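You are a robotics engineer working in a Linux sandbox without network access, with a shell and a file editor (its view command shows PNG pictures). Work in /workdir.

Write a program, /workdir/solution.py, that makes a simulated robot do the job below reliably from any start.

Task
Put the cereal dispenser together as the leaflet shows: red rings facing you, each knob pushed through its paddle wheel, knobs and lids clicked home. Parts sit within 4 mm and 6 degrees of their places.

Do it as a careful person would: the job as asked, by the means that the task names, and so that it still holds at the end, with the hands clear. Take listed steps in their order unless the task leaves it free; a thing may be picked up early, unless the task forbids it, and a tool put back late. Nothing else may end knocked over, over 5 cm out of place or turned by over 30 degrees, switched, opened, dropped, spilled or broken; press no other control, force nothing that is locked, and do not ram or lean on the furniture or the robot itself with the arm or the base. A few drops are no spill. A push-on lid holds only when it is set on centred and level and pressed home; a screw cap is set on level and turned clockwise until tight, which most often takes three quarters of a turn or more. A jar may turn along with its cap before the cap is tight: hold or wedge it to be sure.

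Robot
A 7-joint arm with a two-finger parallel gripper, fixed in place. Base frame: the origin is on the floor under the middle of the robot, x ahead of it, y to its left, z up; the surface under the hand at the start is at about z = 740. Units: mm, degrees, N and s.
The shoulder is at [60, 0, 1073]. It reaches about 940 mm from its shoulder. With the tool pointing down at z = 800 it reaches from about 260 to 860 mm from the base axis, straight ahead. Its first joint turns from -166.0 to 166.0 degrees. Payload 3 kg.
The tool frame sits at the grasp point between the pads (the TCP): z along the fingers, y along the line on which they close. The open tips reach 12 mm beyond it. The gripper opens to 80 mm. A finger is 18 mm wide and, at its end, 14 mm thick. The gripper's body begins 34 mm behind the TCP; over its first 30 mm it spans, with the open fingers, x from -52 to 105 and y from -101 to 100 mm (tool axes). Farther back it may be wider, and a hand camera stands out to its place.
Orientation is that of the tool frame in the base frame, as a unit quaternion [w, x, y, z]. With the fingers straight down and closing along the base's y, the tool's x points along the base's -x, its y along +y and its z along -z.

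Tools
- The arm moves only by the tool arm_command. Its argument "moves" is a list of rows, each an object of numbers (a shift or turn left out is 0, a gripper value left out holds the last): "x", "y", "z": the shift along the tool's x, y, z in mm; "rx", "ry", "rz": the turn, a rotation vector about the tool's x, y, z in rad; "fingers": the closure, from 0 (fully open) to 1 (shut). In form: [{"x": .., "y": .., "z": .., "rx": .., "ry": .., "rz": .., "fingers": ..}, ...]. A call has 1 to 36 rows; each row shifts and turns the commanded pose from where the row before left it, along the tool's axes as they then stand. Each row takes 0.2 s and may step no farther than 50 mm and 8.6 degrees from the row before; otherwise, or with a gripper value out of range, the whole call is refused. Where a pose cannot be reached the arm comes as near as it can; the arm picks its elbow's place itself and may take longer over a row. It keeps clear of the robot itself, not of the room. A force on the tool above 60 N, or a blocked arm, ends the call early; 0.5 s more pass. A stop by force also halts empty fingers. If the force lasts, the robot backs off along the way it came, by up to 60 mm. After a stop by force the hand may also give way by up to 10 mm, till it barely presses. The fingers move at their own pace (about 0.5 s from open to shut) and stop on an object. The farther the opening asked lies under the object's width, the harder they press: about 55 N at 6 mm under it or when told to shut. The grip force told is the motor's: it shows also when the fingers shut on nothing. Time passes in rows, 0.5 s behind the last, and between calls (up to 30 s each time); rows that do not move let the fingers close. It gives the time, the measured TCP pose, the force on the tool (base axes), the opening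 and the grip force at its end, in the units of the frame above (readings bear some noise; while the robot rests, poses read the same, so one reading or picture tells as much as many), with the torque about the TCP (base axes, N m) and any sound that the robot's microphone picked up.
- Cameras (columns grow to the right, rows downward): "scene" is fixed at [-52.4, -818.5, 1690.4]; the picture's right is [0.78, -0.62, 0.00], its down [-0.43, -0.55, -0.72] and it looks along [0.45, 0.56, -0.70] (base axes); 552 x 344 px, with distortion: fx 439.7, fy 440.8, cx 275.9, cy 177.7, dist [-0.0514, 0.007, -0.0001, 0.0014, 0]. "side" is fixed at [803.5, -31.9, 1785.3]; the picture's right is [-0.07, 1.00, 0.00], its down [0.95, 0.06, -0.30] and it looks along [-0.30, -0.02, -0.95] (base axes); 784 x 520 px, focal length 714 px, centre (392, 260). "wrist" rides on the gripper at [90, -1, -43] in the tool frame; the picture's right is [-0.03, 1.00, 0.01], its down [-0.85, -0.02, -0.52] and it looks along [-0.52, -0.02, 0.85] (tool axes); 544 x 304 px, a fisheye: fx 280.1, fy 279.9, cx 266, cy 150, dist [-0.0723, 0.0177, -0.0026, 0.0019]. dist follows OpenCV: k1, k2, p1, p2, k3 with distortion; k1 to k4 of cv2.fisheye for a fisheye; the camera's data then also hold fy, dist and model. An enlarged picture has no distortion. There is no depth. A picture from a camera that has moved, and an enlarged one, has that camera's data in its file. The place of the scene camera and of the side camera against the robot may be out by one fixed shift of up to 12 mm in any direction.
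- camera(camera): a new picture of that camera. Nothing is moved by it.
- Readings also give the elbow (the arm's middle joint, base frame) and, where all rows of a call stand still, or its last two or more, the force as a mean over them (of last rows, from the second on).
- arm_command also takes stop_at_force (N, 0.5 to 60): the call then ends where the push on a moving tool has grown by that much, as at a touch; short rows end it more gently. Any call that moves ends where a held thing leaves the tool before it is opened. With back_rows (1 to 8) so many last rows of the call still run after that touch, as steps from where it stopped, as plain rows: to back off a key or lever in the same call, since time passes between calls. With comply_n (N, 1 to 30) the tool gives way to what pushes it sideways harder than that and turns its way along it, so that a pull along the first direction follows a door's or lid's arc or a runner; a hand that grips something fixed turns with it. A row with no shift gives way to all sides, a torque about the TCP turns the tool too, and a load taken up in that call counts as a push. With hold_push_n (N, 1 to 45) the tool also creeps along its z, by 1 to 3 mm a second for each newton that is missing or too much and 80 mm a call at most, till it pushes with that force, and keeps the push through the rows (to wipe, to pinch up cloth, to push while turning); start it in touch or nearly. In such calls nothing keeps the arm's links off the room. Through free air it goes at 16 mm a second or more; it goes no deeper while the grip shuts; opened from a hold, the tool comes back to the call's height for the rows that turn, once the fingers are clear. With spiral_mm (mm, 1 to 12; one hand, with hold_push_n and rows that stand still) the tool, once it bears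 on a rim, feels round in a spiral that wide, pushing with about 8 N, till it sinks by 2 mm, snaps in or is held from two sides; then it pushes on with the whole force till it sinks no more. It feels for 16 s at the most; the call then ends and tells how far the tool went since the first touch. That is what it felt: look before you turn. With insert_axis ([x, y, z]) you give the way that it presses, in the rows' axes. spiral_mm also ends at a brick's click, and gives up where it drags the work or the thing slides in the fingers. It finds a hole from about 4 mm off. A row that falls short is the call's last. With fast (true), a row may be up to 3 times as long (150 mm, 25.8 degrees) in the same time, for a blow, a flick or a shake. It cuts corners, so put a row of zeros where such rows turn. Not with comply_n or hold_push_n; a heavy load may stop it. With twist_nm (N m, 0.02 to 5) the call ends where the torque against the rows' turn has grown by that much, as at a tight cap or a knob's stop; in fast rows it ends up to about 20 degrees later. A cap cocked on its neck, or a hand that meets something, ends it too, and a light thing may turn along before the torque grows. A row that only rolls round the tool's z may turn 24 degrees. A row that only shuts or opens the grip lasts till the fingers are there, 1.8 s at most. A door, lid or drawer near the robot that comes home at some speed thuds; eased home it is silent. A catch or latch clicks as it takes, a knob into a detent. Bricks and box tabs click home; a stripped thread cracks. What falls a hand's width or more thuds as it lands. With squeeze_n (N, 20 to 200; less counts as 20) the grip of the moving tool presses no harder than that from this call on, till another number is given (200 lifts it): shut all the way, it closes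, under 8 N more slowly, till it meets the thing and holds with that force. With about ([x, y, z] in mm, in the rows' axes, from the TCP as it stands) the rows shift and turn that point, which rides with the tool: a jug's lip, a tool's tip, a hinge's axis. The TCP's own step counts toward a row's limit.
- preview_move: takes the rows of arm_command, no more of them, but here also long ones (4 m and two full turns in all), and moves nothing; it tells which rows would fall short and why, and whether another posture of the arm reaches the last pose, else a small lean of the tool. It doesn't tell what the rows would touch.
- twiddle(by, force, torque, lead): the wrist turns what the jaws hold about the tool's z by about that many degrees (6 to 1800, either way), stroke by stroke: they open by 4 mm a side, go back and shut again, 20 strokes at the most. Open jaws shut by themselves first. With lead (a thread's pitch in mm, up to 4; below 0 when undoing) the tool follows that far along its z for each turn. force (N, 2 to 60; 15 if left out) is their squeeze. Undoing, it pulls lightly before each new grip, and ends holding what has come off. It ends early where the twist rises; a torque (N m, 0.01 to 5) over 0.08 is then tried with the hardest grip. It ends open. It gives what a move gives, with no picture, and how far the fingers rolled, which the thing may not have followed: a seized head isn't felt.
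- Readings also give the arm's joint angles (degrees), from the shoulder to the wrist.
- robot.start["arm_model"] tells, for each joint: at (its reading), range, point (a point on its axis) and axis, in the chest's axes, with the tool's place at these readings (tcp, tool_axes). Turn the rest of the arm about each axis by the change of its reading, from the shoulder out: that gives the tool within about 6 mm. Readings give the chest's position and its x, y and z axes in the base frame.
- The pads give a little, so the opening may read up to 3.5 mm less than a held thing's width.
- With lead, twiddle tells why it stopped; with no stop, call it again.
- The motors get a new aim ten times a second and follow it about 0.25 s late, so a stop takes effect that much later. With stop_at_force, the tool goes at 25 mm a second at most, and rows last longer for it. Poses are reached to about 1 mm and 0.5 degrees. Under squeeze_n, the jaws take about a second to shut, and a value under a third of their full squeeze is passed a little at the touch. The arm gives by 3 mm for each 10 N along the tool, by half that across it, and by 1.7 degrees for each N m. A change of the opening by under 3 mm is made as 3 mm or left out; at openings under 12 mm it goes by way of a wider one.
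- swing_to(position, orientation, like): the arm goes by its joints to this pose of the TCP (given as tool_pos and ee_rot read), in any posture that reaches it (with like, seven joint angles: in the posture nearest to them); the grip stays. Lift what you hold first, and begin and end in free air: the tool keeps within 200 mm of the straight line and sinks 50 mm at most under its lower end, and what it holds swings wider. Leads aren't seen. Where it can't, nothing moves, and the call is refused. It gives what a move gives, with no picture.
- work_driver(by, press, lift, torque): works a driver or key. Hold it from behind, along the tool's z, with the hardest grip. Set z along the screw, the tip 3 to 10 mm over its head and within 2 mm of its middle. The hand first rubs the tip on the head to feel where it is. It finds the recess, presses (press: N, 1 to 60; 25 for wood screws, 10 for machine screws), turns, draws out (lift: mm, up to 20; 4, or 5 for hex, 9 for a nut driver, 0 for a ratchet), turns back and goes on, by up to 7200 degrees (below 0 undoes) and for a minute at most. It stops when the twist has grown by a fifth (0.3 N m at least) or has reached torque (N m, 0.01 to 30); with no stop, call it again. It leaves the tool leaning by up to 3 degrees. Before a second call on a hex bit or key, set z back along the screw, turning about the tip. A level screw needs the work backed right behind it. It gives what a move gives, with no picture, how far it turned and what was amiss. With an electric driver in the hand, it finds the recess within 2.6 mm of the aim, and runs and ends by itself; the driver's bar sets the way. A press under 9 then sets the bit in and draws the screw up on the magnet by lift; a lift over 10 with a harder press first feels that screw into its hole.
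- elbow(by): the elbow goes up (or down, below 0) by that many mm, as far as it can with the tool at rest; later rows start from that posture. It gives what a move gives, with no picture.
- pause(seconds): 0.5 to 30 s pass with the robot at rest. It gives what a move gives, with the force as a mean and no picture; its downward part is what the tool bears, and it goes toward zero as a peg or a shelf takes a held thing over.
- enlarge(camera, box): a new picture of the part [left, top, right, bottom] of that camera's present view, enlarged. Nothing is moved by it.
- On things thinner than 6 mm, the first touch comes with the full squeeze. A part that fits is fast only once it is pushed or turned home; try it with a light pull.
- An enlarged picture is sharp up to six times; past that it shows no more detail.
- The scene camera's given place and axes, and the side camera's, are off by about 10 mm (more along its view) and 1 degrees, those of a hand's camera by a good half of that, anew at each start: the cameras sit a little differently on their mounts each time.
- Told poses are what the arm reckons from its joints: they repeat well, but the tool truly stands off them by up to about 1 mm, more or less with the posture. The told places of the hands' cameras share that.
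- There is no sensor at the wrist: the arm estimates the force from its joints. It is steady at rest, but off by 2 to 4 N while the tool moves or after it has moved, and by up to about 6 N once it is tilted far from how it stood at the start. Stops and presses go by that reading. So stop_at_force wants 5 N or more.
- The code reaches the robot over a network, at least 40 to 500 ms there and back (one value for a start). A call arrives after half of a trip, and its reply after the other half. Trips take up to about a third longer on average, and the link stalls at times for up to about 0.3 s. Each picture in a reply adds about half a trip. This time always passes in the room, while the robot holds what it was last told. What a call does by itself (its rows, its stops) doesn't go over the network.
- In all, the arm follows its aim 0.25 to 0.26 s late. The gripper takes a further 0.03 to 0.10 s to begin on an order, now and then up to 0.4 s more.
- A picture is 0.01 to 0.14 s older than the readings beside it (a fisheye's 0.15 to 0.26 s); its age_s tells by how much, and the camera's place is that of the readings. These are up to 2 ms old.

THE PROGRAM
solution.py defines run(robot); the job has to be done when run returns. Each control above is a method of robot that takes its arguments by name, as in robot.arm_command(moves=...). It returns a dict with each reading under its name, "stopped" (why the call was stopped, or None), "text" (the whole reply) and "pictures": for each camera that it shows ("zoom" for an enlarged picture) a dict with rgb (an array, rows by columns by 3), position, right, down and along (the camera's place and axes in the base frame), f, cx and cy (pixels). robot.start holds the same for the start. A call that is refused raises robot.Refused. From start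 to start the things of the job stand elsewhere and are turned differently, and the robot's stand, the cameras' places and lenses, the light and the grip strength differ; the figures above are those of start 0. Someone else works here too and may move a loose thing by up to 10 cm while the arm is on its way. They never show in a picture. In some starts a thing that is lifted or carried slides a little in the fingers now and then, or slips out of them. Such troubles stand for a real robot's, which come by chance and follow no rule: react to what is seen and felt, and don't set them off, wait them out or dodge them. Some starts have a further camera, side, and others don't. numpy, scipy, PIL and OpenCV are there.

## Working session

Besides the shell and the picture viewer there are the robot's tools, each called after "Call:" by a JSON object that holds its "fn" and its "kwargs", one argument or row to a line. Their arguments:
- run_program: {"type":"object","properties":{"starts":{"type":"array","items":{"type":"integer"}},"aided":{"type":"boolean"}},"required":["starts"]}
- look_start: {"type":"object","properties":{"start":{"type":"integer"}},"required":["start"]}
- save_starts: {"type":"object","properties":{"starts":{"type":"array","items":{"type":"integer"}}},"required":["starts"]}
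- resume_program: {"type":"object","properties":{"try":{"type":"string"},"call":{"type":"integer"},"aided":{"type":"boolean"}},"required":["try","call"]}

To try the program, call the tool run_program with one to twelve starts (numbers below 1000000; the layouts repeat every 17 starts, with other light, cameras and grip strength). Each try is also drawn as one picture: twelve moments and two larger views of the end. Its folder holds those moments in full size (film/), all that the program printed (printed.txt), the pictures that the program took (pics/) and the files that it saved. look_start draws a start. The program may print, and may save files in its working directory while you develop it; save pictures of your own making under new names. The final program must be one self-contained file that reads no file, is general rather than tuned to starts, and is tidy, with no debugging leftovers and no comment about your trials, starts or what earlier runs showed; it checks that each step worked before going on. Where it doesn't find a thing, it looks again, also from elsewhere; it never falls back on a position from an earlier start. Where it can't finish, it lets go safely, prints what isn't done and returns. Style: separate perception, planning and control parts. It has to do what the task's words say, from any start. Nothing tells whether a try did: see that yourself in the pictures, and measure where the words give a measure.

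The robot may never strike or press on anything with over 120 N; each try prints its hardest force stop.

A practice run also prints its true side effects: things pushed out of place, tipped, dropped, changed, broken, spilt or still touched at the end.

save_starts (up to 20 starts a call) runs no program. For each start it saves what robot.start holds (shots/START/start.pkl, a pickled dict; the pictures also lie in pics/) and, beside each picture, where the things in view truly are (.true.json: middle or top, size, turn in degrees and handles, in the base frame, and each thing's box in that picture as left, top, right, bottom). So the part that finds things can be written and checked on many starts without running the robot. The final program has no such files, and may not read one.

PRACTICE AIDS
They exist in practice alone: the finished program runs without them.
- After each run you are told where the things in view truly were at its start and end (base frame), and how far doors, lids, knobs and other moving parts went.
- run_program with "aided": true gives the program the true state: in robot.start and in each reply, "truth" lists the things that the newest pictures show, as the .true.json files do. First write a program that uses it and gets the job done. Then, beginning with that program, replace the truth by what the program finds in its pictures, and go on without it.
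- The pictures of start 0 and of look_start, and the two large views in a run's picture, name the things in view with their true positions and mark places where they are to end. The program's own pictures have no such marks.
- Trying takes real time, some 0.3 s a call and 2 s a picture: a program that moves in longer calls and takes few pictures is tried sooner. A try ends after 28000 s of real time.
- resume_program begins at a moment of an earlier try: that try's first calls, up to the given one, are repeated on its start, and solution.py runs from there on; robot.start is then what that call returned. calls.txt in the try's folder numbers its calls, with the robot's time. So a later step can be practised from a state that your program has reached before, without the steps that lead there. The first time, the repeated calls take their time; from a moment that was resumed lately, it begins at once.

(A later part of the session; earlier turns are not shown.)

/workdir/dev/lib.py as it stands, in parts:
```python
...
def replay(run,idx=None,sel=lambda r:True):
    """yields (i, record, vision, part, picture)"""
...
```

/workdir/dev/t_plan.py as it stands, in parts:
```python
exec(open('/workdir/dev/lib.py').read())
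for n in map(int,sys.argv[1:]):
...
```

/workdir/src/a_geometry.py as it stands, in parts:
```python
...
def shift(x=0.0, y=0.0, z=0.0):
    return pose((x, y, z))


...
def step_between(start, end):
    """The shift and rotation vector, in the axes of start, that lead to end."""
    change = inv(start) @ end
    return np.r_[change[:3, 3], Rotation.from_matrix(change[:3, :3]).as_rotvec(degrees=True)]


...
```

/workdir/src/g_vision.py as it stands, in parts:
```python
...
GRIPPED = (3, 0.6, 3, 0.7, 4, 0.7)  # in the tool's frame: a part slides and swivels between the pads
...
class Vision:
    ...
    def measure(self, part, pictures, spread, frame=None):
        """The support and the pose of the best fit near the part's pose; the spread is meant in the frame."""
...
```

Call:
{"fn": "run_program", "kwargs": {
  "starts": [0,12],
  "aided": true
}}

```text
start 0: the program ran to its end; ended at 225 s after 219 calls; force stops 1, the hardest at 60 N; side effects: none; picture: runs/017_start0/film.png
truly, at the start (base frame, mm): dispenser stand middle [599.0, -103.0, 798.0], turned -96.0 degrees; crumb tray middle [417.0, -48.0, 749.0], turned 81.0 degrees; chute middle [417.0, 179.0, 770.0], turned -95.0 degrees; paddle wheel middle [549.0, 245.0, 770.0], turned 87.0 degrees; clear hopper middle [658.0, 156.0, 808.0], turned -23.0 degrees; chute middle [461.0, 256.0, 770.0], turned -74.0 degrees; paddle wheel middle [544.0, 165.0, 770.0], turned 87.0 degrees; clear hopper middle [669.0, 302.0, 808.0], turned 43.0 degrees; wing knob middle [389.0, -242.0, 748.0], turned -118.0 degrees; square lid middle [595.0, -339.0, 757.0], turned -96.0 degrees; wing knob middle [317.0, -316.0, 748.0], turned -92.0 degrees; square lid middle [425.0, -343.0,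 757.0], turned -105.0 degrees; wheel rest middle [547.0, 205.0, 746.0], turned -93.0 degrees
truly, at the end (base frame, mm): dispenser stand middle [599.0, -103.0, 798.0], turned -96.0 degrees; crumb tray middle [417.0, -48.0, 749.0], turned 81.0 degrees; chute middle [417.0, 179.0, 770.0], turned -95.0 degrees; paddle wheel middle [549.0, 245.0, 770.0], turned 87.0 degrees; clear hopper middle [658.0, 156.0, 808.0], turned -23.0 degrees; chute middle [461.0, 256.0, 770.0], turned -74.0 degrees; paddle wheel middle [544.0, 165.0, 770.0], turned 87.0 degrees; clear hopper middle [669.0, 302.0, 808.0], turned 43.0 degrees; wing knob middle [389.0, -242.0, 748.0], turned -118.0 degrees; square lid middle [595.0, -339.0, 757.0], turned -96.0 degrees; wing knob middle [317.0, -316.0, 748.0], turned -92.0 degrees; square lid middle [425.0, -343.0, 757.0], turned -105.0 degrees; thumb nut middle [364.0, -480.0, 749.0], turned -75.0 degrees; thumb nut middle [306.0, -496.0, 749.0], turned -129.0 degrees; long roller middle [447.0, -586.0, 765.0], turned 91.0 degrees; axle keeper middle [263.0, -580.0, 756.0], turned -134.0 degrees

start 12: the program ran to its end; ended at 78 s after 63 calls; force stops 0; side effects: none; picture: runs/017_start12/film.png
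truly, at the start (base frame, mm): dispenser stand middle [665.0, 16.0, 806.0], turned -83.0 degrees; crumb tray middle [488.0, 37.0, 759.0], turned -77.0 degrees; chute middle [409.0, 233.0, 779.0], turned -78.0 degrees; paddle wheel middle [515.0, 360.0, 779.0], turned -87.0 degrees; clear hopper middle [780.0, 223.0, 815.0], turned 30.0 degrees; chute middle [387.0, 397.0, 779.0], turned -97.0 degrees; paddle wheel middle [515.0, 282.0, 779.0], turned 90.0 degrees; clear hopper middle [694.0, 367.0, 815.0], turned 156.0 degrees; wing knob middle [446.0, -145.0, 758.0], turned -89.0 degrees; square lid middle [614.0, -189.0, 766.0], turned 47.0 degrees; wing knob middle [428.0, -233.0, 758.0], turned -102.0 degrees; square lid middle [422.0, -346.0, 766.0], turned 171.0 degrees
truly, at the end (base frame, mm): dispenser stand middle [665.0, 16.0, 806.0], turned -83.0 degrees; crumb tray middle [488.0, 37.0, 759.0], turned -77.0 degrees; chute middle [409.0, 233.0, 779.0], turned -78.0 degrees; paddle wheel middle [515.0, 360.0, 779.0], turned -87.0 degrees; clear hopper middle [780.0, 223.0, 815.0], turned 30.0 degrees; chute middle [387.0, 397.0, 779.0], turned -97.0 degrees; paddle wheel middle [515.0, 282.0, 779.0], turned 90.0 degrees; clear hopper middle [694.0, 367.0, 815.0], turned 156.0 degrees; wing knob middle [524.0, -110.0, 758.0], turned -87.0 degrees; square lid middle [614.0, -189.0, 766.0], turned 47.0 degrees; wing knob middle [428.0, -233.0, 758.0], turned -102.0 degrees; square lid middle [422.0, -346.0, 766.0], turned 171.0 degrees; thumb nut middle [442.0, -436.0, 758.0], turned -121.0 degrees; thumb nut middle [507.0, -483.0, 758.0], turned -99.0 degrees; long roller middle [589.0, -488.0, 775.0], turned 125.0 degrees; axle keeper middle [478.0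, -528.0, 766.0], turned -134.0 degrees
setback _x/sight the wing knob is not where it was
rt.kind.name} is not where it was")
<run_path>.Setback: the wing knob is not where it was
```

```bash
cd /workdir && grep -h "XX\|!!" runs/017_start*/log.txt | cut -c1-200
```

```text
XX 2 0 200 z 12.1 w 41.3 [ 0.2 -0.6 -0.6] [-0.2 -0.7 -0. ] [-0.2 -0.7 -0. ] [-0.2 -0.7  0. ] [-0.2 -0.7 -0. ]
XX 2 1 200 z 11.3 w 41.3 [ 0.1 -1.  -0.7] [-0.4 -1.1  0. ] [-0.4 -1.1  0. ] [-0.3 -3.4  1.7] [-0.4 -3.4  1.8]
XX 2 1 20 z 11.4 w 41.9 [ 0.2 -0.4 -0.7] [-0.2 -0.5 -0. ] [-0.2 -0.5 -0. ] [ 0.1 -0.6 -0.6] [-0.2 -0.5 -0. ]
XX 0 1 200 z 11.4 w 41.3 [ 0.2 -0.6 -0.7] [-0.2 -0.7  0. ] [-0.2 -0.7  0. ] [-0.2 -0.6 -0.1] [-0.2 -2.   1.9]
XX 6 1 200 z 11.3 w 41.3 [ 0.2 -0.7 -0.9] [-0.4 -0.8 -0.1] [-0.4 -0.8 -0.1] [-0.1 -0.8 -0.6] [-0.4 -0.8 -0.1]
XX -3 1 35 z 11.2 w 41.4 [ 0.2 -0.6 -0.3] [-0.  -0.7  0.1] [-0.  -0.7  0.1] [-0.  -0.7  0.1] [-0.  -0.7  0.1]
XX 2 0 200 z 11.8 w 39.9 [-0.1 -0.6 -0.1] [-0.3 -0.6  0.1] [-0.3 -0.6  0.1] [-0.2 -0.5  0.1] [-0.3 -0.6  0.1]
!! SETBACK _x/sight the wing knob is not where it was
```

```bash
cd /workdir && grep -B4 -A2 "stopped" runs/017_start0/log.txt | grep -B4 -A2 "limit\|60\b N\|exceed\|above\|block" | cut -c1-200 | head; cat > /tmp/t.py <<'E'
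exec(open('/workdir/dev/lib.py').read())
for i,r,v,part,p in replay('016_start0',[39,46]):
    P=part.pose
    for dz in (0,4,8,12):
        part.pose=shift(z=-dz)@P
        s,f=v.measure(part,[p],GRIPPED,p.tool); print(i,dz,round(s,2),step_between(P,f))
E
python /tmp/t.py
```

```text
  155 t161 put_down/rise arm_c  [363.3, -228.3, 799.0] F [-1.3, 0.2, 0.1] w 53.3 
  156 t162 _x arm_c {'squeeze_n': 200} [363.3, -228.4, 798.9] F [-1.3, 0.2, 0.0] w 60.3 
  157 t163 _x/travel swing  [368.5, -231.0, 792.1] F [-1.2, 0.0, 1.2] w 60.3 
    o48 wing knob sup 0.79 [ 0.3 -0.1  0.8  0.   0.   0.2] at [ 363.  -228.3  749.9] -27.8
  160 t168 _x arm_c {'stop_at_force': 6} [368.4, -230.8, 752.6] F [-1.3, -0.3, 0.1] w 60.3 stops so far: 1, the hardest at 60 N | stopped in row 15: the force on the tool passed its limit at 60 N (the
  161 t170 _x arm_c {'squeeze_n': 200} [368.3, -231.0, 752.6] F [-1.5, -0.3, 0.1] w 41.3 stops so far: 1, the hardest at 60 N
  162 t171 _x/m pause  [368.3, -231.0, 752.6] F [-1.4, -0.2, 0.3] w 41.3 stops so far: 1, the hardest at 60 N
--
  181 t188 _x/put_down pause  [368.2, -231.2, 797.6] F [1.3, -0.2, -0.1] w 41.3 stops so far: 1, the hardest at 60 N
    o59 wing knob* sup 0.82 [ 0.  0.  0.  0. -0. -0.] at [ 362.3 -228.2  794.5] -27.9
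39 0 0.75 [ 0.17  0.1  -5.66 -0.04  4.52 -0.01]
39 4 0.75 [ 0.14  0.1  -5.69 -0.03  4.53 -0.01]
39 8 0.75 [ 0.14  0.12 -5.7  -0.01  4.51 -0.03]
39 12 0.75 [ 0.11  0.12 -5.72 -0.    4.52 -0.04]
46 0 0.32 [-8.02 -0.29 -1.56 -0.14 13.83  0.38]
46 4 0.69 [ -0.58   0.11 -11.6    0.05   8.83  -0.03]
46 8 0.73 [ -0.29   0.12 -10.77   0.27  10.76  -0.07]
46 12 0.73 [ -0.33   0.12 -10.8    0.28  10.77  -0.07]
```

```bash
cd /workdir && ls && wc -l src/* dev/* && cat build.sh && cat src/a_geometry.py src/b_shape.py
```

```text
build.sh
dev
mont.py
pics
runs
shots
solution.py
src
start0
v
   90 src/a_geometry.py
  101 src/b_shape.py
  169 src/c_parts.py
   77 src/d_picture.py
   82 src/e_fit.py
   54 src/f_search.py
  121 src/g_vision.py
   69 src/h_kinematics.py
  159 src/i_planner.py
   74 src/k_arm.py
  276 src/l_job.py
   98 dev/b_shape_measure.py
   67 dev/base0.py
    8 dev/dump.py
   49 dev/lib.py
   77 dev/measure.py
    5 dev/ov.sh
   42 dev/sift_ba.py
   43 dev/t_cal.py
    6 dev/t_col.py
   24 dev/t_det.py
   31 dev/t_plan.py
   23 dev/t_survey.py
   65 dev/tail.py
   16 dev/x_knob.py
 1826 total
#!/bin/sh
cd /workdir
if [ "$1" = final ]; then cat src/*.py > solution.py; else cat src/*.py dev/tail.py $1 > solution.py; fi
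python -c "import solution" && wc -l solution.py
"""Puts the cereal dispenser together: stand, tray, chutes, paddle wheels, knobs, hoppers, lids.

The file has five parts: geometry and part models, perception, planning, control, and the job itself.
Units are mm, degrees and N. A pose is a 4 x 4 matrix in the base frame unless its name says otherwise.
"""
from dataclasses import dataclass, replace
from functools import partial
from itertools import product
from operator import itemgetter

import cv2
import numpy as np
from numpy.linalg import inv, norm
from scipy.optimize import least_squares
from scipy.spatial.transform import Rotation

# ======================================================================================================
# Geometry
# ======================================================================================================

UP = np.array([0.0, 0.0, 1.0])


def pose(position=(0, 0, 0), axes=None):
    matrix = np.eye(4)
    matrix[:3, 3] = position
    if axes is not None:
        matrix[:3, :3] = axes
    return matrix


def shift(x=0.0, y=0.0, z=0.0):
    return pose((x, y, z))


def turn(axis, degrees):
    return pose(axes=Rotation.from_euler(axis, degrees, degrees=True).as_matrix())


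def nudge(step):
    """The pose that shifts by step[:3] and turns by the rotation vector step[3:]."""
    return pose(step[:3], cv2.Rodrigues(np.radians(np.asarray(step[3:6], float)))[0])


def step_between(start, end):
    """The shift and rotation vector, in the axes of start, that lead to end."""
    change = inv(start) @ end
    return np.r_[change[:3, 3], Rotation.from_matrix(change[:3, :3]).as_rotvec(degrees=True)]


def gap(one, other):
    """Distance and angle between two poses."""
    step = step_between(one, other)
    return norm(step[:3]), norm(step[3:])


def carry(matrix, points):
    return np.asarray(points, float) @ matrix[:3, :3].T + matrix[:3, 3]


def unit(vectors):
    return vectors / np.maximum(norm(vectors, axis=-1, keepdims=True), 1e-12)


def wrap(degrees, period=360.0):
    return (degrees + period / 2) % period - period / 2


def bearing(vector):
    return np.degrees(np.arctan2(vector[1], vector[0]))


def heading(matrix):
    return bearing(matrix[:3, 0])


def lean(matrix):
    return np.degrees(np.arccos(np.clip(matrix[2, 2], -1, 1)))


def upright(position, yaw):
    return pose(position) @ turn("z", yaw)


def lattice(low, high, spacing):
    """Points on the faces of a box."""
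    points = np.array(list(product(*(np.linspace(a, b, 2 + int((b - a) / spacing)) for a, b in zip(low, high)))))
    return points[np.any((points == low) | (points == high), axis=1)]


class Shape:
    """A body of flat faces, which tells where a camera sees its outline, creases and marks."""

    def __init__(self):
        self.triangles = np.zeros((0, 3, 3))
        self.edges = np.zeros((0, 4, 3))  # start, end and the normals of the two faces that meet there
        self.sharp = np.zeros(0, bool)

    def loft(self, rings, place=np.eye(4), creases=True):
        """Adds the closed skin over rings of points that run anticlockwise, from the outside's bottom up."""
        rings = carry(place, np.array(rings))
        caps = [np.broadcast_to(ring.mean(0), ring.shape) for ring in (rings[0], rings[-1])]
        here = np.concatenate([[caps[0]], rings, [caps[1]]])
        ahead = np.roll(here, -1, axis=1)
        normals = unit(np.cross(ahead[1:] - here[:-1], here[1:] - ahead[:-1]))
        for corners in ((here[:-1], ahead[:-1], ahead[1:]), (here[:-1], ahead[1:], here[1:])):
            faces = np.stack(corners, 2).reshape(-1, 3, 3)
            area = norm(np.cross(faces[:, 1] - faces[:, 0], faces[:, 2] - faces[:, 0]), axis=1)
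            self.triangles = np.concatenate([self.triangles, faces[area > 1e-6]])
        for sides in ((here[1:-1], ahead[1:-1], normals[:-1], normals[1:]),
                      (here[1:-2], here[2:-1], normals[1:-1], np.roll(normals, 1, axis=1)[1:-1])):
            edges = np.stack(sides, 2).reshape(-1, 4, 3)
            flatness = np.sum(edges[:, 2] * edges[:, 3], 1)
            bent = flatness < 0.9999
            self._add(edges[bent], (flatness[bent] < 0.6) & creases)
        return self

    def mark(self, ring, place=np.eye(4)):
        """Adds a closed line drawn on a face; it shows from the side on which it runs anticlockwise."""
        ring = carry(place, ring)
        ahead = np.roll(ring, -1, axis=0)
        normal = np.broadcast_to(unit(np.cross(ring, ahead).sum(0)), ring.shape)
        self._add(np.stack([ring, ahead, normal, normal], 1), np.ones(len(ring), bool))
        return self

    def without_edges(self):
        """Makes what is there so far only hide things."""
        self.edges, self.sharp = self.edges[:0], self.sharp[:0]
        return self

    def _add(self, edges, sharp):
        self.edges = np.concatenate([self.edges, edges])
        self.sharp = np.concatenate([self.sharp, sharp])

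    def outline(self, eye, spacing):
        """Evenly spaced points on the edges that the eye sees, and the edges' directions there."""
        facing = np.einsum("ij,ikj->ik", eye - self.edges[:, 0], self.edges[:, 2:]) > 0
        shown = self.edges[(facing[:, 0] != facing[:, 1]) | self.sharp & facing.any(1)]
        spans = shown[:, 1] - shown[:, 0]
        ends = np.cumsum(norm(spans, axis=1))
        spots = np.arange(spacing / 2, ends[-1] if len(ends) else 0, spacing)
        which = np.searchsorted(ends, spots)
        directions = unit(spans[which])
        points = shown[which, 1] - (ends[which] - spots)[:, None] * directions
        seen = ~self.hides(eye, points)
        return points[seen], directions[seen]

    def hides(self, eye, points):
        """Which of the points lie behind the body."""
        faces = self.triangles - eye
        faces = faces[np.linalg.det(faces) < -1e-6]
        if not len(faces) or not len(points):
            return np.zeros(len(points), bool)
        shares = (inv(faces.transpose(0, 2, 1)).reshape(-1, 3) @ (points - eye).T).reshape(len(faces), 3, -1)
        return ((shares.min(1) > -1e-9) & (shares.sum(1) > 1.002)).any(0)


def oblong(half_x, half_y, z, corner=0.0):
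    """A level rectangle, with round corners if a radius is given."""
    signs = np.array([(1, 1), (-1, 1), (-1, -1), (1, -1)])
    angles = np.radians(90 * np.arange(4)[:, None] + (np.linspace(0, 90, 4) if corner else [0]))
    arcs = corner * np.stack([np.cos(angles), np.sin(angles)], -1)
    points = (signs[:, None] * (half_x - corner, half_y - corner) + arcs).reshape(-1, 2)
    return np.c_[points, np.full(len(points), z)]


def circle(radius, z, sides=32):
    angles = np.arange(sides) * 2 * np.pi / sides
    return np.c_[radius * np.cos(angles), radius * np.sin(angles), np.full(sides, z)]


def squares(*profile):
    return [oblong(half, half, z) for half, z in profile]


def circles(*profile):
    return [circle(radius, z) for radius, z in profile]


def slab(half_x, half_y, bottom, top, corner=0.0):
    return [oblong(half_x, half_y, z, corner) for z in (bottom, top)]


def pillow(half_x, half_y, bottom, top, radius):
    """A box with all its edges rounded."""
    angles = np.radians([2, 30, 60, 90])
    lower = list(zip(radius * (1 - np.sin(angles)), radius * (1 - np.cos(angles))))
    profile = [(inset, bottom + rise) for inset, rise in lower] + [(inset, top - rise) for inset, rise in lower[::-1]]
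    return [oblong(half_x - inset, half_y - inset, z, radius - inset) for inset, z in profile]
```

```bash
cd /workdir && cat src/c_parts.py src/d_picture.py
```

```text
# ======================================================================================================
# The parts, at the kit's nominal size. In each part's frame z is up and x points to the dispenser's back.
# ======================================================================================================

ALONG_X = turn("y", 90)
RING = shift(-28, 0, 47) @ turn("y", -90)
BRIGHT, DARK, RED, BLUE = (0.33, 0.33, 0.33), (-0.33, -0.33, -0.33), (1, -1, 0), (-1, 0, 1)


def stand_shape():
    shape = Shape().loft(pillow(77.5, 125, 0, 16, 5.5)).loft(slab(50, 96, 103, 115, 8.3), shift(18.6))
    shape.loft(slab(10, 44.5, 16, 103, 2.5), shift(56.5), creases=False)
    for side in (-1, 1):
        shape.loft(pillow(55, 4, 14, 25, 2), shift(-10.5, side * 105.5))
        shape.mark(oblong(18.45, 18.45, 115), shift(2.55, side * 56))
    return shape


def tray_shape():
    """Its walls mirror the table, so only the rim counts."""
    shape = Shape().loft(slab(55, 100, 0, 17.5, 4.5)).without_edges()
    return shape.mark(oblong(54.6, 99.6, 17.5, 4)).mark(oblong(52.8, 97.8, 17.5, 2))


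def chute_shape():
    shape = Shape().loft(squares((28, 20), (28, 60))).mark(oblong(23.9, 23.9, 60))
    return shape.loft(squares((16, 0), (18, 2), (18, 20)), creases=False)


def wheel_shape():
    """Its paddles stand at any angle, so only the end discs count."""
    shape = Shape().loft(circles((21, -20), (21, 20)), ALONG_X).without_edges()
    for end in (ALONG_X, inv(ALONG_X)):
        shape.loft(circles((22.45, 20), (22.45, 23)), end).mark(circle(6.4, 23), end)
    return shape


def knob_shape():
    shaft = circles((6, 10.7), (6, 19.1), (3.95, 19.1), (3.95, 65.9), (1.9, 69.5))
    return Shape().loft(pillow(10.75, 20.75, -7.8, 7.8, 3.75)).loft(shaft, ALONG_X)


def hopper_shape():
    profile = squares((32.2, 0), (32.2, 7.5), (26.5, 7.5), (26.5, 38.5), (42.8, 58), (42.8, 135.4))
    return Shape().loft(profile, creases=False)


def lid_shape():
    plate = [oblong(half, half, z, 2) for half, z in ((44, 8), (44, 11.8), (41.9, 14))]
    shape = Shape().loft(plate, creases=False).loft(squares((37, 0), (39.5, 2.5), (39.5, 8)), creases=False)
    return shape.loft(circles((11.2, 14), (11.2, 32), (10.6, 33.4), (9.2, 34)), creases=False)


def finger_shape():
    """The pad and the tip of the finger on the tool's +y side, with the gripping face at y = 0."""
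    return Shape().loft(slab(8, 5, -5.8, 9.5), shift(-0.2, 4.9))


def finger_places(opening):
    return [turn("z", yaw) @ shift(y=opening / 2) for yaw in (0, 180)]


@dataclass(eq=False)
class Kind:
    name: str
    count: int
    shape: Shape
    boxes: list  # lowest and highest corner of each box that the part fills
    symmetry: int  # its shape is the same after this turn about z
    resting: float  # the height of its origin over the table before it is used
    tint: tuple  # weights of red, green and blue in which it stands out from the table; None for a mirror
    plan_height: float  # the height over the table at which it shows its plan
    plan: list  # rectangles: middle along x, half sizes, and 1, or -1 for the opposite tint
    host: "Kind" = None  # what it is fitted to
    seat: tuple = (0, 0, 0)  # its origin in the host's frame, on the left side

    def __post_init__(self):
        self.bulk = np.concatenate([lattice(low, high, 20) for low, high in self.boxes])


STAND = Kind("stand", 1, stand_shape(),
             [((-78, -125, 0), (78, 125, 16)), ((46, -45, 16), (67, 45, 103)), ((-32, -96, 103), (69, 96, 115)),
              ((-66, -110, 16), (45, -101, 25)), ((-66, 101, 16), (45, 110, 25))],
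             symmetry=360, resting=0, tint=BLUE, plan_height=9, plan=[(0, 77, 124, 1)])
TRAY = Kind("crumb tray", 1, tray_shape(), [((-55, -100, 0), (55, 100, 18))],
            symmetry=180, resting=0, tint=None, plan_height=16, plan=[(0, 54, 99, 1)],
            host=STAND, seat=(-9, 0, 16))
CHUTE = Kind("chute", 2, chute_shape(), [((-28, -28, 20), (28, 28, 60)), ((-18, -18, 0), (18, 18, 20))],
             symmetry=90, resting=0, tint=BRIGHT, plan_height=60, plan=[(0, 28.5, 28.5, 1), (0, 23.5, 23.5, -1)],
             host=STAND, seat=(2.55, 56, 95))
WHEEL = Kind("paddle wheel", 2, wheel_shape(), [((-23, -22, -15), (23, 22, 15)), ((-23, -15, -22), (23, 15, 22))],
             symmetry=180, resting=30, tint=RED, plan_height=33, plan=[(0, 24, 23, 1)],
             host=CHUTE, seat=(0, 0, 47))
KNOB = Kind("wing knob", 2, knob_shape(), [((-11, -21, -8), (11, 21, 8)), ((11, -5, -5), (70, 5, 5))],
            symmetry=360, resting=7.8, tint=DARK, plan_height=8, plan=[(0, 11.5, 21.5, 1), (41, 29, 4, -1)],
            host=CHUTE, seat=(-47.1, 0, 47))
HOPPER = Kind("hopper", 2, hopper_shape(), [((-43, -43, 45), (43, 43, 135)), ((-32, -32, 0), (32, 32, 45))],
              symmetry=90, resting=0, tint=BRIGHT, plan_height=135, plan=[(0, 43, 43, 1)],
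              host=CHUTE, seat=(0, 0, 54))
LID = Kind("lid", 2, lid_shape(), [((-44, -44, 0), (44, 44, 14)), ((-11, -11, 14), (11, 11, 34))],
           symmetry=90, resting=0, tint=DARK, plan_height=10, plan=[(0, 44, 44, 1)],
           host=HOPPER, seat=(0, 0, 127.4))
KINDS = (STAND, TRAY, CHUTE, WHEEL, KNOB, HOPPER, LID)  # in the leaflet's order

FINGER = finger_shape()
FINGER_BULK = Shape().loft([oblong(half_x, half_y, z) + (0, y, 0) for half_x, half_y, y, z in
                            ((12, 12, 16, -40), (11, 11, 16, -22), (10, 8.5, 8, -6), (10, 8, 7.5, 10.5))])


@dataclass(eq=False)
class Part:
    kind: Kind
    pose: np.ndarray
    side: int = None  # once it belongs to the dispenser: 1 on the left, -1 on the right, 0 in the middle


class Scene:
    """What is known of the work: the table's height, the kit's size and where its parts are."""

    def __init__(self):
        self.table = 740.0
        self.scale = 1.0
        self.parts = []
        self.vacated = []  # places on the table from which parts were taken
        self.held = None
        self.in_hand = None  # the held part's pose in the tool's frame

    def sized(self, matrix):
        return matrix @ np.diag([self.scale] * 3 + [1])

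    def bulk(self, kind, place):
        return carry(self.sized(place), kind.bulk)

    def of_kind(self, kind, sides=(None, -1, 0, 1)):
        return [part for part in self.parts if part.kind is kind and part.side in sides]

    def host(self, kind, side):
        return self.of_kind(kind.host, (0, side))[0]

    def seat(self, kind, side):
        return self.host(kind, side).pose @ pose(self.scale * np.multiply(kind.seat, (1, side, 1)))

    def move(self, part, place):
        """Notes a part's new pose. The stand takes along what is fitted to it."""
        change = place @ inv(part.pose)
        for other in self.parts:
            if part.kind is STAND and other.side is not None:
                other.pose = change @ other.pose
        part.pose = place

    def in_the_way(self, part, camera):
        """The shapes that may hide the part from the camera, each with its pose in the camera's frame."""
        eye, middle = camera[:3, 3], self.bulk(part.kind, part.pose).mean(0)
        line = np.linspace(eye, middle, 12)
        reach = self.scale * np.ptp(part.kind.bulk, axis=0).max()
        return [(other.kind.shape, self.sized(inv(camera) @ other.pose)) for other in self.parts
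                if other is not part and self.distance_to(other, line).min() < reach]

    def distance_to(self, part, points):
        local = carry(inv(part.pose), points)
        boxes = self.scale * np.array(part.kind.boxes)
        return np.min([norm(local - np.clip(local, low, high), axis=1) for low, high in boxes], axis=0)

    def distance(self, points, but=None):
        """Each point's distance from the nearest part."""
        distances = [self.distance_to(part, points) for part in self.parts if part is not but]
        return np.min([np.full(len(points), np.inf), *distances], axis=0)


# ======================================================================================================
# Perception
# ======================================================================================================

class Picture:
    """A picture of the wrist camera. An enlarged one counts only as far as it lies within a whole one."""

    def __init__(self, data, whole=None):
        self.data = data
        self.rgb = np.asarray(data["rgb"], np.uint8)
        self.size = np.array(self.rgb.shape[1::-1])
        self.focal = data["f"]
        axes = Rotation.from_matrix(np.c_[data["right"], data["down"], data["along"]]).as_matrix()
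        self.told = pose(data["position"], axes)
        self.whole = whole
        self.tool, self.fingers = None, []  # the tool's pose, and the fingers' in its frame
        self.free = np.zeros(self.rgb.shape[:2], np.uint8)
        self.free[3:-3, 3:-3] = 1
        self._tones = {}

    def project(self, points):
        """Column and row of points that are given in the camera's frame."""
        flat = points[..., :2] / np.maximum(points[..., 2:], 1.0)
        if self.data.get("model") == "fisheye":
            radius = np.maximum(norm(flat, axis=-1, keepdims=True), 1e-9)
            angle = np.arctan(radius)
            flat = flat / radius * angle * np.polyval([*self.data["dist"][3::-1], 1], angle ** 2)
        return flat * (self.focal, self.data.get("fy", self.focal)) + (self.data["cx"] - 0.5, self.data["cy"] - 0.5)

    def shows(self, points):
        """Which of the points, given in the camera's frame, fall within the picture."""
        pixels = np.rint(np.clip(self.project(points), 0, self.size - 1)).astype(int)
        inside = (self.free[pixels[..., 1], pixels[..., 0]] > 0) & (points[..., 2] > 0.55 * norm(points, axis=-1))
        return inside if self.whole is None else inside & self.whole.shows(points)

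    def box_about(self, points):
        """Left, top, right and bottom of a box round the points, short of the picture's stretched sides."""
        limits = self.size * [(0.15, 0), (0.85, 1)]
        pixels = np.clip(self.project(points), *limits)
        margin = 12 + 0.06 * np.ptp(pixels, axis=0).max()
        corners = np.clip([pixels.min(0) - margin, pixels.max(0) + margin], *limits)
        return corners.astype(int).ravel().tolist()

    def cover(self, shape, place):
        """Leaves out the pixels of a shape at that pose in the camera's frame."""
        for corners in np.clip(self.project(carry(place, shape.triangles)), -2e4, 2e4).astype(np.int32):
            cv2.fillConvexPoly(self.free, corners, 0)
            cv2.polylines(self.free, [corners], True, 0, 5)

    def tones(self, pixels, blur):
        """Logarithmic colours at a grid of pixels, so that contrast does not depend on the light."""
        if blur not in self._tones:
            smooth = cv2.GaussianBlur(self.rgb.astype(np.float32), (0, 0), blur)
            self._tones[blur] = np.log(smooth + 25)
        return cv2.remap(self._tones[blur], pixels.astype(np.float32), None, cv2.INTER_LINEAR,
                         borderMode=cv2.BORDER_REPLICATE)

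    def edges_across(self, pixels, normals, reach, stride, keep=6):
        """The clearest edges along each normal: their offsets in pixels and their clarity from 0 to 1."""
        count = max(int(np.ceil(reach / stride)), 4) + 2
        offsets = stride * np.arange(-count, count + 1.0)
        lines = pixels[:, None] + offsets[:, None] * normals[:, None]
        along = stride * normals[:, None, ::-1] * (1, -1)
        strips = [self.tones(lines + side * along, 0.7 * stride) for side in (-3, -1.5, 0, 1.5, 3)]
        profile = np.mean(strips, axis=0)
        slope = norm(profile[:, 2:] - profile[:, :-2], axis=2)
        askew = norm(strips[3] - strips[1], axis=2)[:, 2:-2]
        before, middle, after = slope[:, :-2], slope[:, 1:-1], slope[:, 2:]
        faint = max(3.5 * np.percentile(slope, 35), 0.025)
        clarity = middle ** 2 / (middle ** 2 + faint ** 2 + 2 * askew ** 2)
        clarity *= (middle / (middle.max(1, keepdims=True) + 1e-9)) ** 0.3 * ((middle > before) & (middle >= after))
        between = 0.5 * (before - after) / np.minimum(before - 2 * middle + after, -1e-9)
        places = offsets[2:-2] + stride * np.clip(between, -0.5, 0.5)
        best = np.argsort(-clarity, axis=1)[:, :keep]
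        return np.take_along_axis(places, best, 1), np.take_along_axis(clarity, best, 1)
```

```bash
cd /workdir && cat src/e_fit.py src/f_search.py src/g_vision.py
```

```text
@dataclass
class Sight:
    """A shape in a picture; place(values) gives its pose in the camera's frame for the values being fitted."""
    picture: Picture
    shape: Shape
    place: object
    blockers: list  # other shapes, each with its pose in the camera's frame

    def visible(self, place, spacing):
        points, directions = self.shape.outline(inv(place)[:3, 3], spacing)
        seen = self.picture.shows(carry(place, points))
        for shape, its_place in self.blockers:
            back = inv(its_place)
            seen[seen] = ~shape.hides(back[:3, 3], carry(back @ place, points[seen]))
        return points[seen], directions[seen]

    def measure(self, values, spread, share):
        """Searches for edges across the outline, as far as that share of the spread can move it.

        Gives, in strides of the search: each point's motion per unit of spread, and its edges with their clarity.
        """
        place, project = self.place(values), self.picture.project
        corners = self.shape.triangles.reshape(-1, 3)
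        pixel = norm(carry(place, corners.mean(0))) / self.picture.focal
        points, directions = self.visible(place, max(3 * pixel, np.ptp(corners, axis=0).max() / 70))
        if len(points) < 8:
            return None
        pixels = project(carry(place, points))
        normals = unit(project(carry(place, points + 0.1 * directions)) - pixels)[:, ::-1] * (1, -1)
        moved = [project(carry(self.place(values + step), points)) - pixels for step in np.diag(spread) / 100]
        motion = 100 * np.einsum("kij,ij->ik", np.array(moved), normals)
        reach = 2.2 * share * np.percentile(norm(motion, axis=1), 80)
        stride = round(max(1.0, 0.22 / pixel, reach / 16), 1)
        offsets, clarity = self.picture.edges_across(pixels, normals, reach, stride)
        return motion / stride, offsets / stride, clarity


def agreement(offsets, clarity, predicted, width):
    return (clarity * np.exp(-0.5 * ((offsets - predicted[..., None]) / width) ** 2)).max(-1)


def settle(motion, offsets, clarity, step, so_far, widths):
    """Least squares that weighs each edge by how well it already agrees; values are in units of the spread."""
    for width in widths:
        misses = offsets - (motion @ step)[:, None]
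        weights = clarity * np.exp(-0.5 * (misses / width) ** 2)
        weights /= (weights.sum(1, keepdims=True) + 0.15) * 6 * width ** 2
        stiffness = motion.T @ (motion * weights.sum(1)[:, None]) + np.eye(len(step))
        step = step + np.linalg.solve(stiffness, motion.T @ (weights * misses).sum(1) - so_far - step)
    return step


def likely_steps(motion, offsets, clarity, share):
    """Out of many trial steps, the few that put most of the outline on edges."""
    thin = slice(None, None, max(1, len(motion) // 250))
    motion, offsets, clarity = motion[thin], offsets[thin], clarity[thin]
    trials = share * np.random.default_rng(0).standard_normal((3000, motion.shape[1]))
    table = agreement(offsets, clarity, np.arange(-25.0, 26)[:, None], 1.8)
    cells = np.clip(np.rint(trials @ motion.T).astype(int) + 25, 0, 50)
    return trials[np.argsort(-np.take_along_axis(table, cells, 0).mean(1))[:8]]


def fit(sights, spread):
    """The values, each expected within its spread of zero, that lay the shapes on the pictures' edges.

    With them comes their support: the mean clarity of the edges under the fitted outline.
    """
    spread = np.asarray(spread, float)
    so_far = np.zeros(len(spread))
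    for share in (1.0, 0.3, 0.08, 0.0):
        measured = [found for sight in sights if (found := sight.measure(so_far * spread, spread, share))]
        if not measured:
            return 0 * spread, 0.0
        motion, offsets, clarity = map(np.concatenate, zip(*measured))
        starts = [0 * spread, *(likely_steps(motion, offsets, clarity, share) if share > 0.1 else [])]
        steps = [settle(motion, offsets, clarity, start, so_far, (2.2, 1.8, 1.5, 1.2, 1, 1, 1)) for start in starts]
        supports = [agreement(offsets, clarity, motion @ step, 1.2).mean() for step in steps]
        best = np.argmax([support - 0.002 * norm(so_far + step) ** 2 for support, step in zip(supports, steps)])
        so_far = so_far + steps[best]
    return so_far * spread, supports[best]


CELL = 3.0  # the size of a pixel in a plan of the table


def slopes_of(image, signed):
    """An image's slopes as complex numbers; unsigned ones have their angle doubled, so that opposites agree."""
    slopes = (cv2.Sobel(image, -1, 1, 0) + 1j * cv2.Sobel(image, -1, 0, 1)) / 8
    return slopes if signed else slopes ** 2 / (np.abs(slopes) + 1e-9)


def channels(numbers):
    return np.dstack([numbers.real, numbers.imag]).astype(np.float32)


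def plan_edges(views, kind, grid):
    """The directions of the edges in the kind's tint that the views agree on, over a level grid of points."""
    total, weights = 0, 1e-9
    for picture, camera in views:
        points = carry(inv(camera), grid)
        slopes = slopes_of(picture.tones(picture.project(points), 0.7) @ (kind.tint or BRIGHT), kind.tint)
        steepness = np.abs(unit(grid - camera[:3, 3])[..., 2])
        weight = cv2.erode(picture.shows(points).astype(np.uint8), np.ones((3, 3))) * steepness ** 6
        total = total + weight * slopes / np.hypot(np.abs(slopes), 0.04)
        weights = weights + weight
    return channels(total / weights)


def plan_template(kind, scale, yaw):
    """The directions of the edges in the kind's plan."""
    half = int(scale * max(np.hypot(middle + x, y) for middle, x, y, _ in kind.plan) / CELL) + 4
    image = np.zeros((2 * half + 1,) * 2)
    for middle, half_x, half_y, sign in kind.plan:
        corners = carry(turn("z", yaw) @ shift(middle), oblong(half_x, half_y, 0))[:, :2] * scale / CELL + half
        image += sign * cv2.fillConvexPoly(np.zeros_like(image), np.rint(corners * 16).astype(np.int32), 1, shift=4)
    slopes = slopes_of(cv2.GaussianBlur(image, (0, 0), 0.6 + half / 40), kind.tint)
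    return channels(slopes / np.abs(slopes).sum())


def plan_matches(views, kind, scene, count):
    """The poses on the table at which the kind's plan matches the views best, each with its score."""
    xs, ys = np.arange(120, 1080, CELL), np.arange(-660, 840, CELL)
    grid = np.stack(np.meshgrid(xs, ys, scene.table + scene.scale * kind.plan_height), -1)[:, :, 0]
    edges = plan_edges(views, kind, grid)
    yaws = np.arange(0, kind.symmetry, 6.0)
    scores = np.array([sum(cv2.filter2D(edges[..., axis], -1, template[..., axis], borderType=cv2.BORDER_CONSTANT)
                           for axis in (0, 1)) for template in (plan_template(kind, scene.scale, yaw) for yaw in yaws)])
    best, matches = scores.max(0), []
    for _ in range(count):
        row, column = np.unravel_index(best.argmax(), best.shape)
        position = xs[column], ys[row], scene.table + scene.scale * kind.resting
        matches.append((best[row, column], upright(position, yaws[scores[:, row, column].argmax()])))
        cv2.circle(best, (int(column), int(row)), 7, -1, -1)
    return matches


# How far a fit may move a part: along x, y, z and about x, y, z.
ROUGH = (6, 6, 0, 0, 0, 6)
FINE = (2, 2, 0.7, 0, 0, 2)
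SEATED = (2, 2, 3, 2, 2, 2)
GRIPPED = (3, 0.6, 3, 0.7, 4, 0.7)  # in the tool's frame: a part slides and swivels between the pads
CLEAR = 0.22  # the least support of a fit that is believed


class Vision:
    """Takes pictures with the wrist camera and lays the parts' shapes on them."""

    def __init__(self, robot, arm, scene):
        self.robot, self.arm, self.scene = robot, arm, scene
        self.whole = Picture(robot.start["pictures"]["wrist"])
        self.told_mount = inv(arm.pose) @ self.whole.told
        self.mount = self.told_mount  # the camera's pose in the tool's frame

    def snap(self, points=None, mask_fingers=True):
        """A whole picture, or one that is enlarged about some points."""
        self.arm.rest()
        if points is None:
            picture = Picture(self.robot.camera(camera="wrist")["pictures"]["wrist"])
        else:
            box = self.whole.box_about(carry(inv(self.arm.pose @ self.mount), points))
            picture = Picture(self.robot.enlarge(camera="wrist", box=box)["pictures"]["zoom"], self.whole)
        picture.tool = picture.told @ inv(self.told_mount)
        picture.fingers = finger_places(self.arm.opening)
        for place in picture.fingers if mask_fingers else []:
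            picture.cover(FINGER_BULK, inv(self.mount) @ place)
        if self.scene.held:
            self.scene.held.pose = picture.tool @ self.scene.in_hand
        return picture

    def snap_part(self, part):
        return self.snap(self.scene.bulk(part.kind, part.pose))

    def snap_fingers(self):
        tips = [carry(self.arm.pose @ place, FINGER.triangles[:, 0]) for place in finger_places(self.arm.opening)]
        return self.snap(np.concatenate(tips), mask_fingers=False)

    def views(self, pictures):
        return [(picture, picture.tool @ self.mount) for picture in pictures]

    def calibrate(self, stand, pictures, of_fingers):
        """Finds the camera's place on the hand together with the stand's pose, its front, and the kit's size."""
        def improve(state, pictures, of_fingers, share):
            _, place, scale, mount = state

            def of_stand(tool, values):
                return inv(tool @ mount @ nudge(values[5:])) @ place @ upright(values[:3], values[3]) @ np.diag(
                    [scale + values[4]] * 3 + [1])

            def of_finger(finger, values):
                return inv(mount @ nudge(values[5:])) @ finger

            sights = [Sight(picture, STAND.shape, partial(of_stand, picture.tool), []) for picture in pictures]
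            sights += [Sight(picture, FINGER, partial(of_finger, finger), [])
                       for picture in of_fingers for finger in picture.fingers]
            values, support = fit(sights, share * np.array([6, 6, 5, 2, 0.04, 4, 4, 5, 0.5, 0.5, 0.5]))
            return support, place @ upright(values[:3], values[3]), scale + values[4], mount @ nudge(values[5:])

        close = [picture for picture in pictures if picture.whole]
        states = [(0, stand.pose @ turn("z", yaw), self.scene.scale, self.mount) for yaw in (0, 180)]
        for _ in range(3):
            states = [improve(state, close, [], 1.0) for state in states]
        state = max(states, key=itemgetter(0))
        for fingers in ([], of_fingers):
            state = improve(state, pictures, fingers, 0.4)
        if state[0] > CLEAR:
            _, stand.pose, self.scene.scale, self.mount = state
            self.scene.table = stand.pose[2, 3]
        return state[0] > CLEAR

    def measure(self, part, pictures, spread, frame=None):
        """The support and the pose of the best fit near the part's pose; the spread is meant in the frame."""
        frame = part.pose if frame is None else frame
        offset = self.scene.sized(inv(frame) @ part.pose)

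        def place(seen_frame, values):
            return seen_frame @ nudge(values) @ offset

        sights = [Sight(picture, part.kind.shape, partial(place, inv(camera) @ frame),
                        self.scene.in_the_way(part, camera)) for picture, camera in self.views(pictures)]
        values, support = fit(sights, spread)
        return support, frame @ nudge(values) @ inv(frame) @ part.pose

    def track(self, part, spread):
        """Looks at a part and corrects its pose. Tells whether it is there."""
        picture = self.snap_part(part)
        held = part is self.scene.held
        support, found = self.measure(part, [picture], spread, picture.tool if held else None)
        if support > CLEAR:
            self.scene.move(part, found)
            if held:
                self.scene.in_hand = inv(picture.tool) @ found
        return support > CLEAR

    def candidates(self, kind, pictures):
        """Things on the table that may be parts of that kind, the likeliest first."""
        rated = []
        for score, place in plan_matches(self.views(pictures), kind, self.scene, 8):
            support, place = self.measure(Part(kind, place), pictures, ROUGH)
            rated.append((score * support, Part(kind, place)))
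        return [part for _, part in sorted(rated, key=itemgetter(0), reverse=True)]

    def face_ring(self, chute, pictures):
        """Turns the chute's frame so that its front is the side with the red ring. Tells whether it saw the ring."""
        redness = {}
        for yaw, (picture, camera) in product(range(0, 360, 90), self.views(pictures)):
            face = inv(camera) @ self.scene.sized(chute.pose @ turn("z", yaw)) @ RING
            points = carry(face, [circle(8, 0), circle(8, 0) + (-17, 17, 0)])
            if unit(face[:3, 2]) @ unit(face[:3, 3]) < -0.2 and picture.shows(points).all():
                ring, wall = np.median(picture.tones(picture.project(points), 0.7) @ RED, axis=1)
                redness[yaw] = max(redness.get(yaw, 0), ring - wall)
        best = max(redness, key=redness.get, default=None)
        if best is None or redness[best] < 0.2:
            return False
        chute.pose = chute.pose @ turn("z", best)
        return True
```

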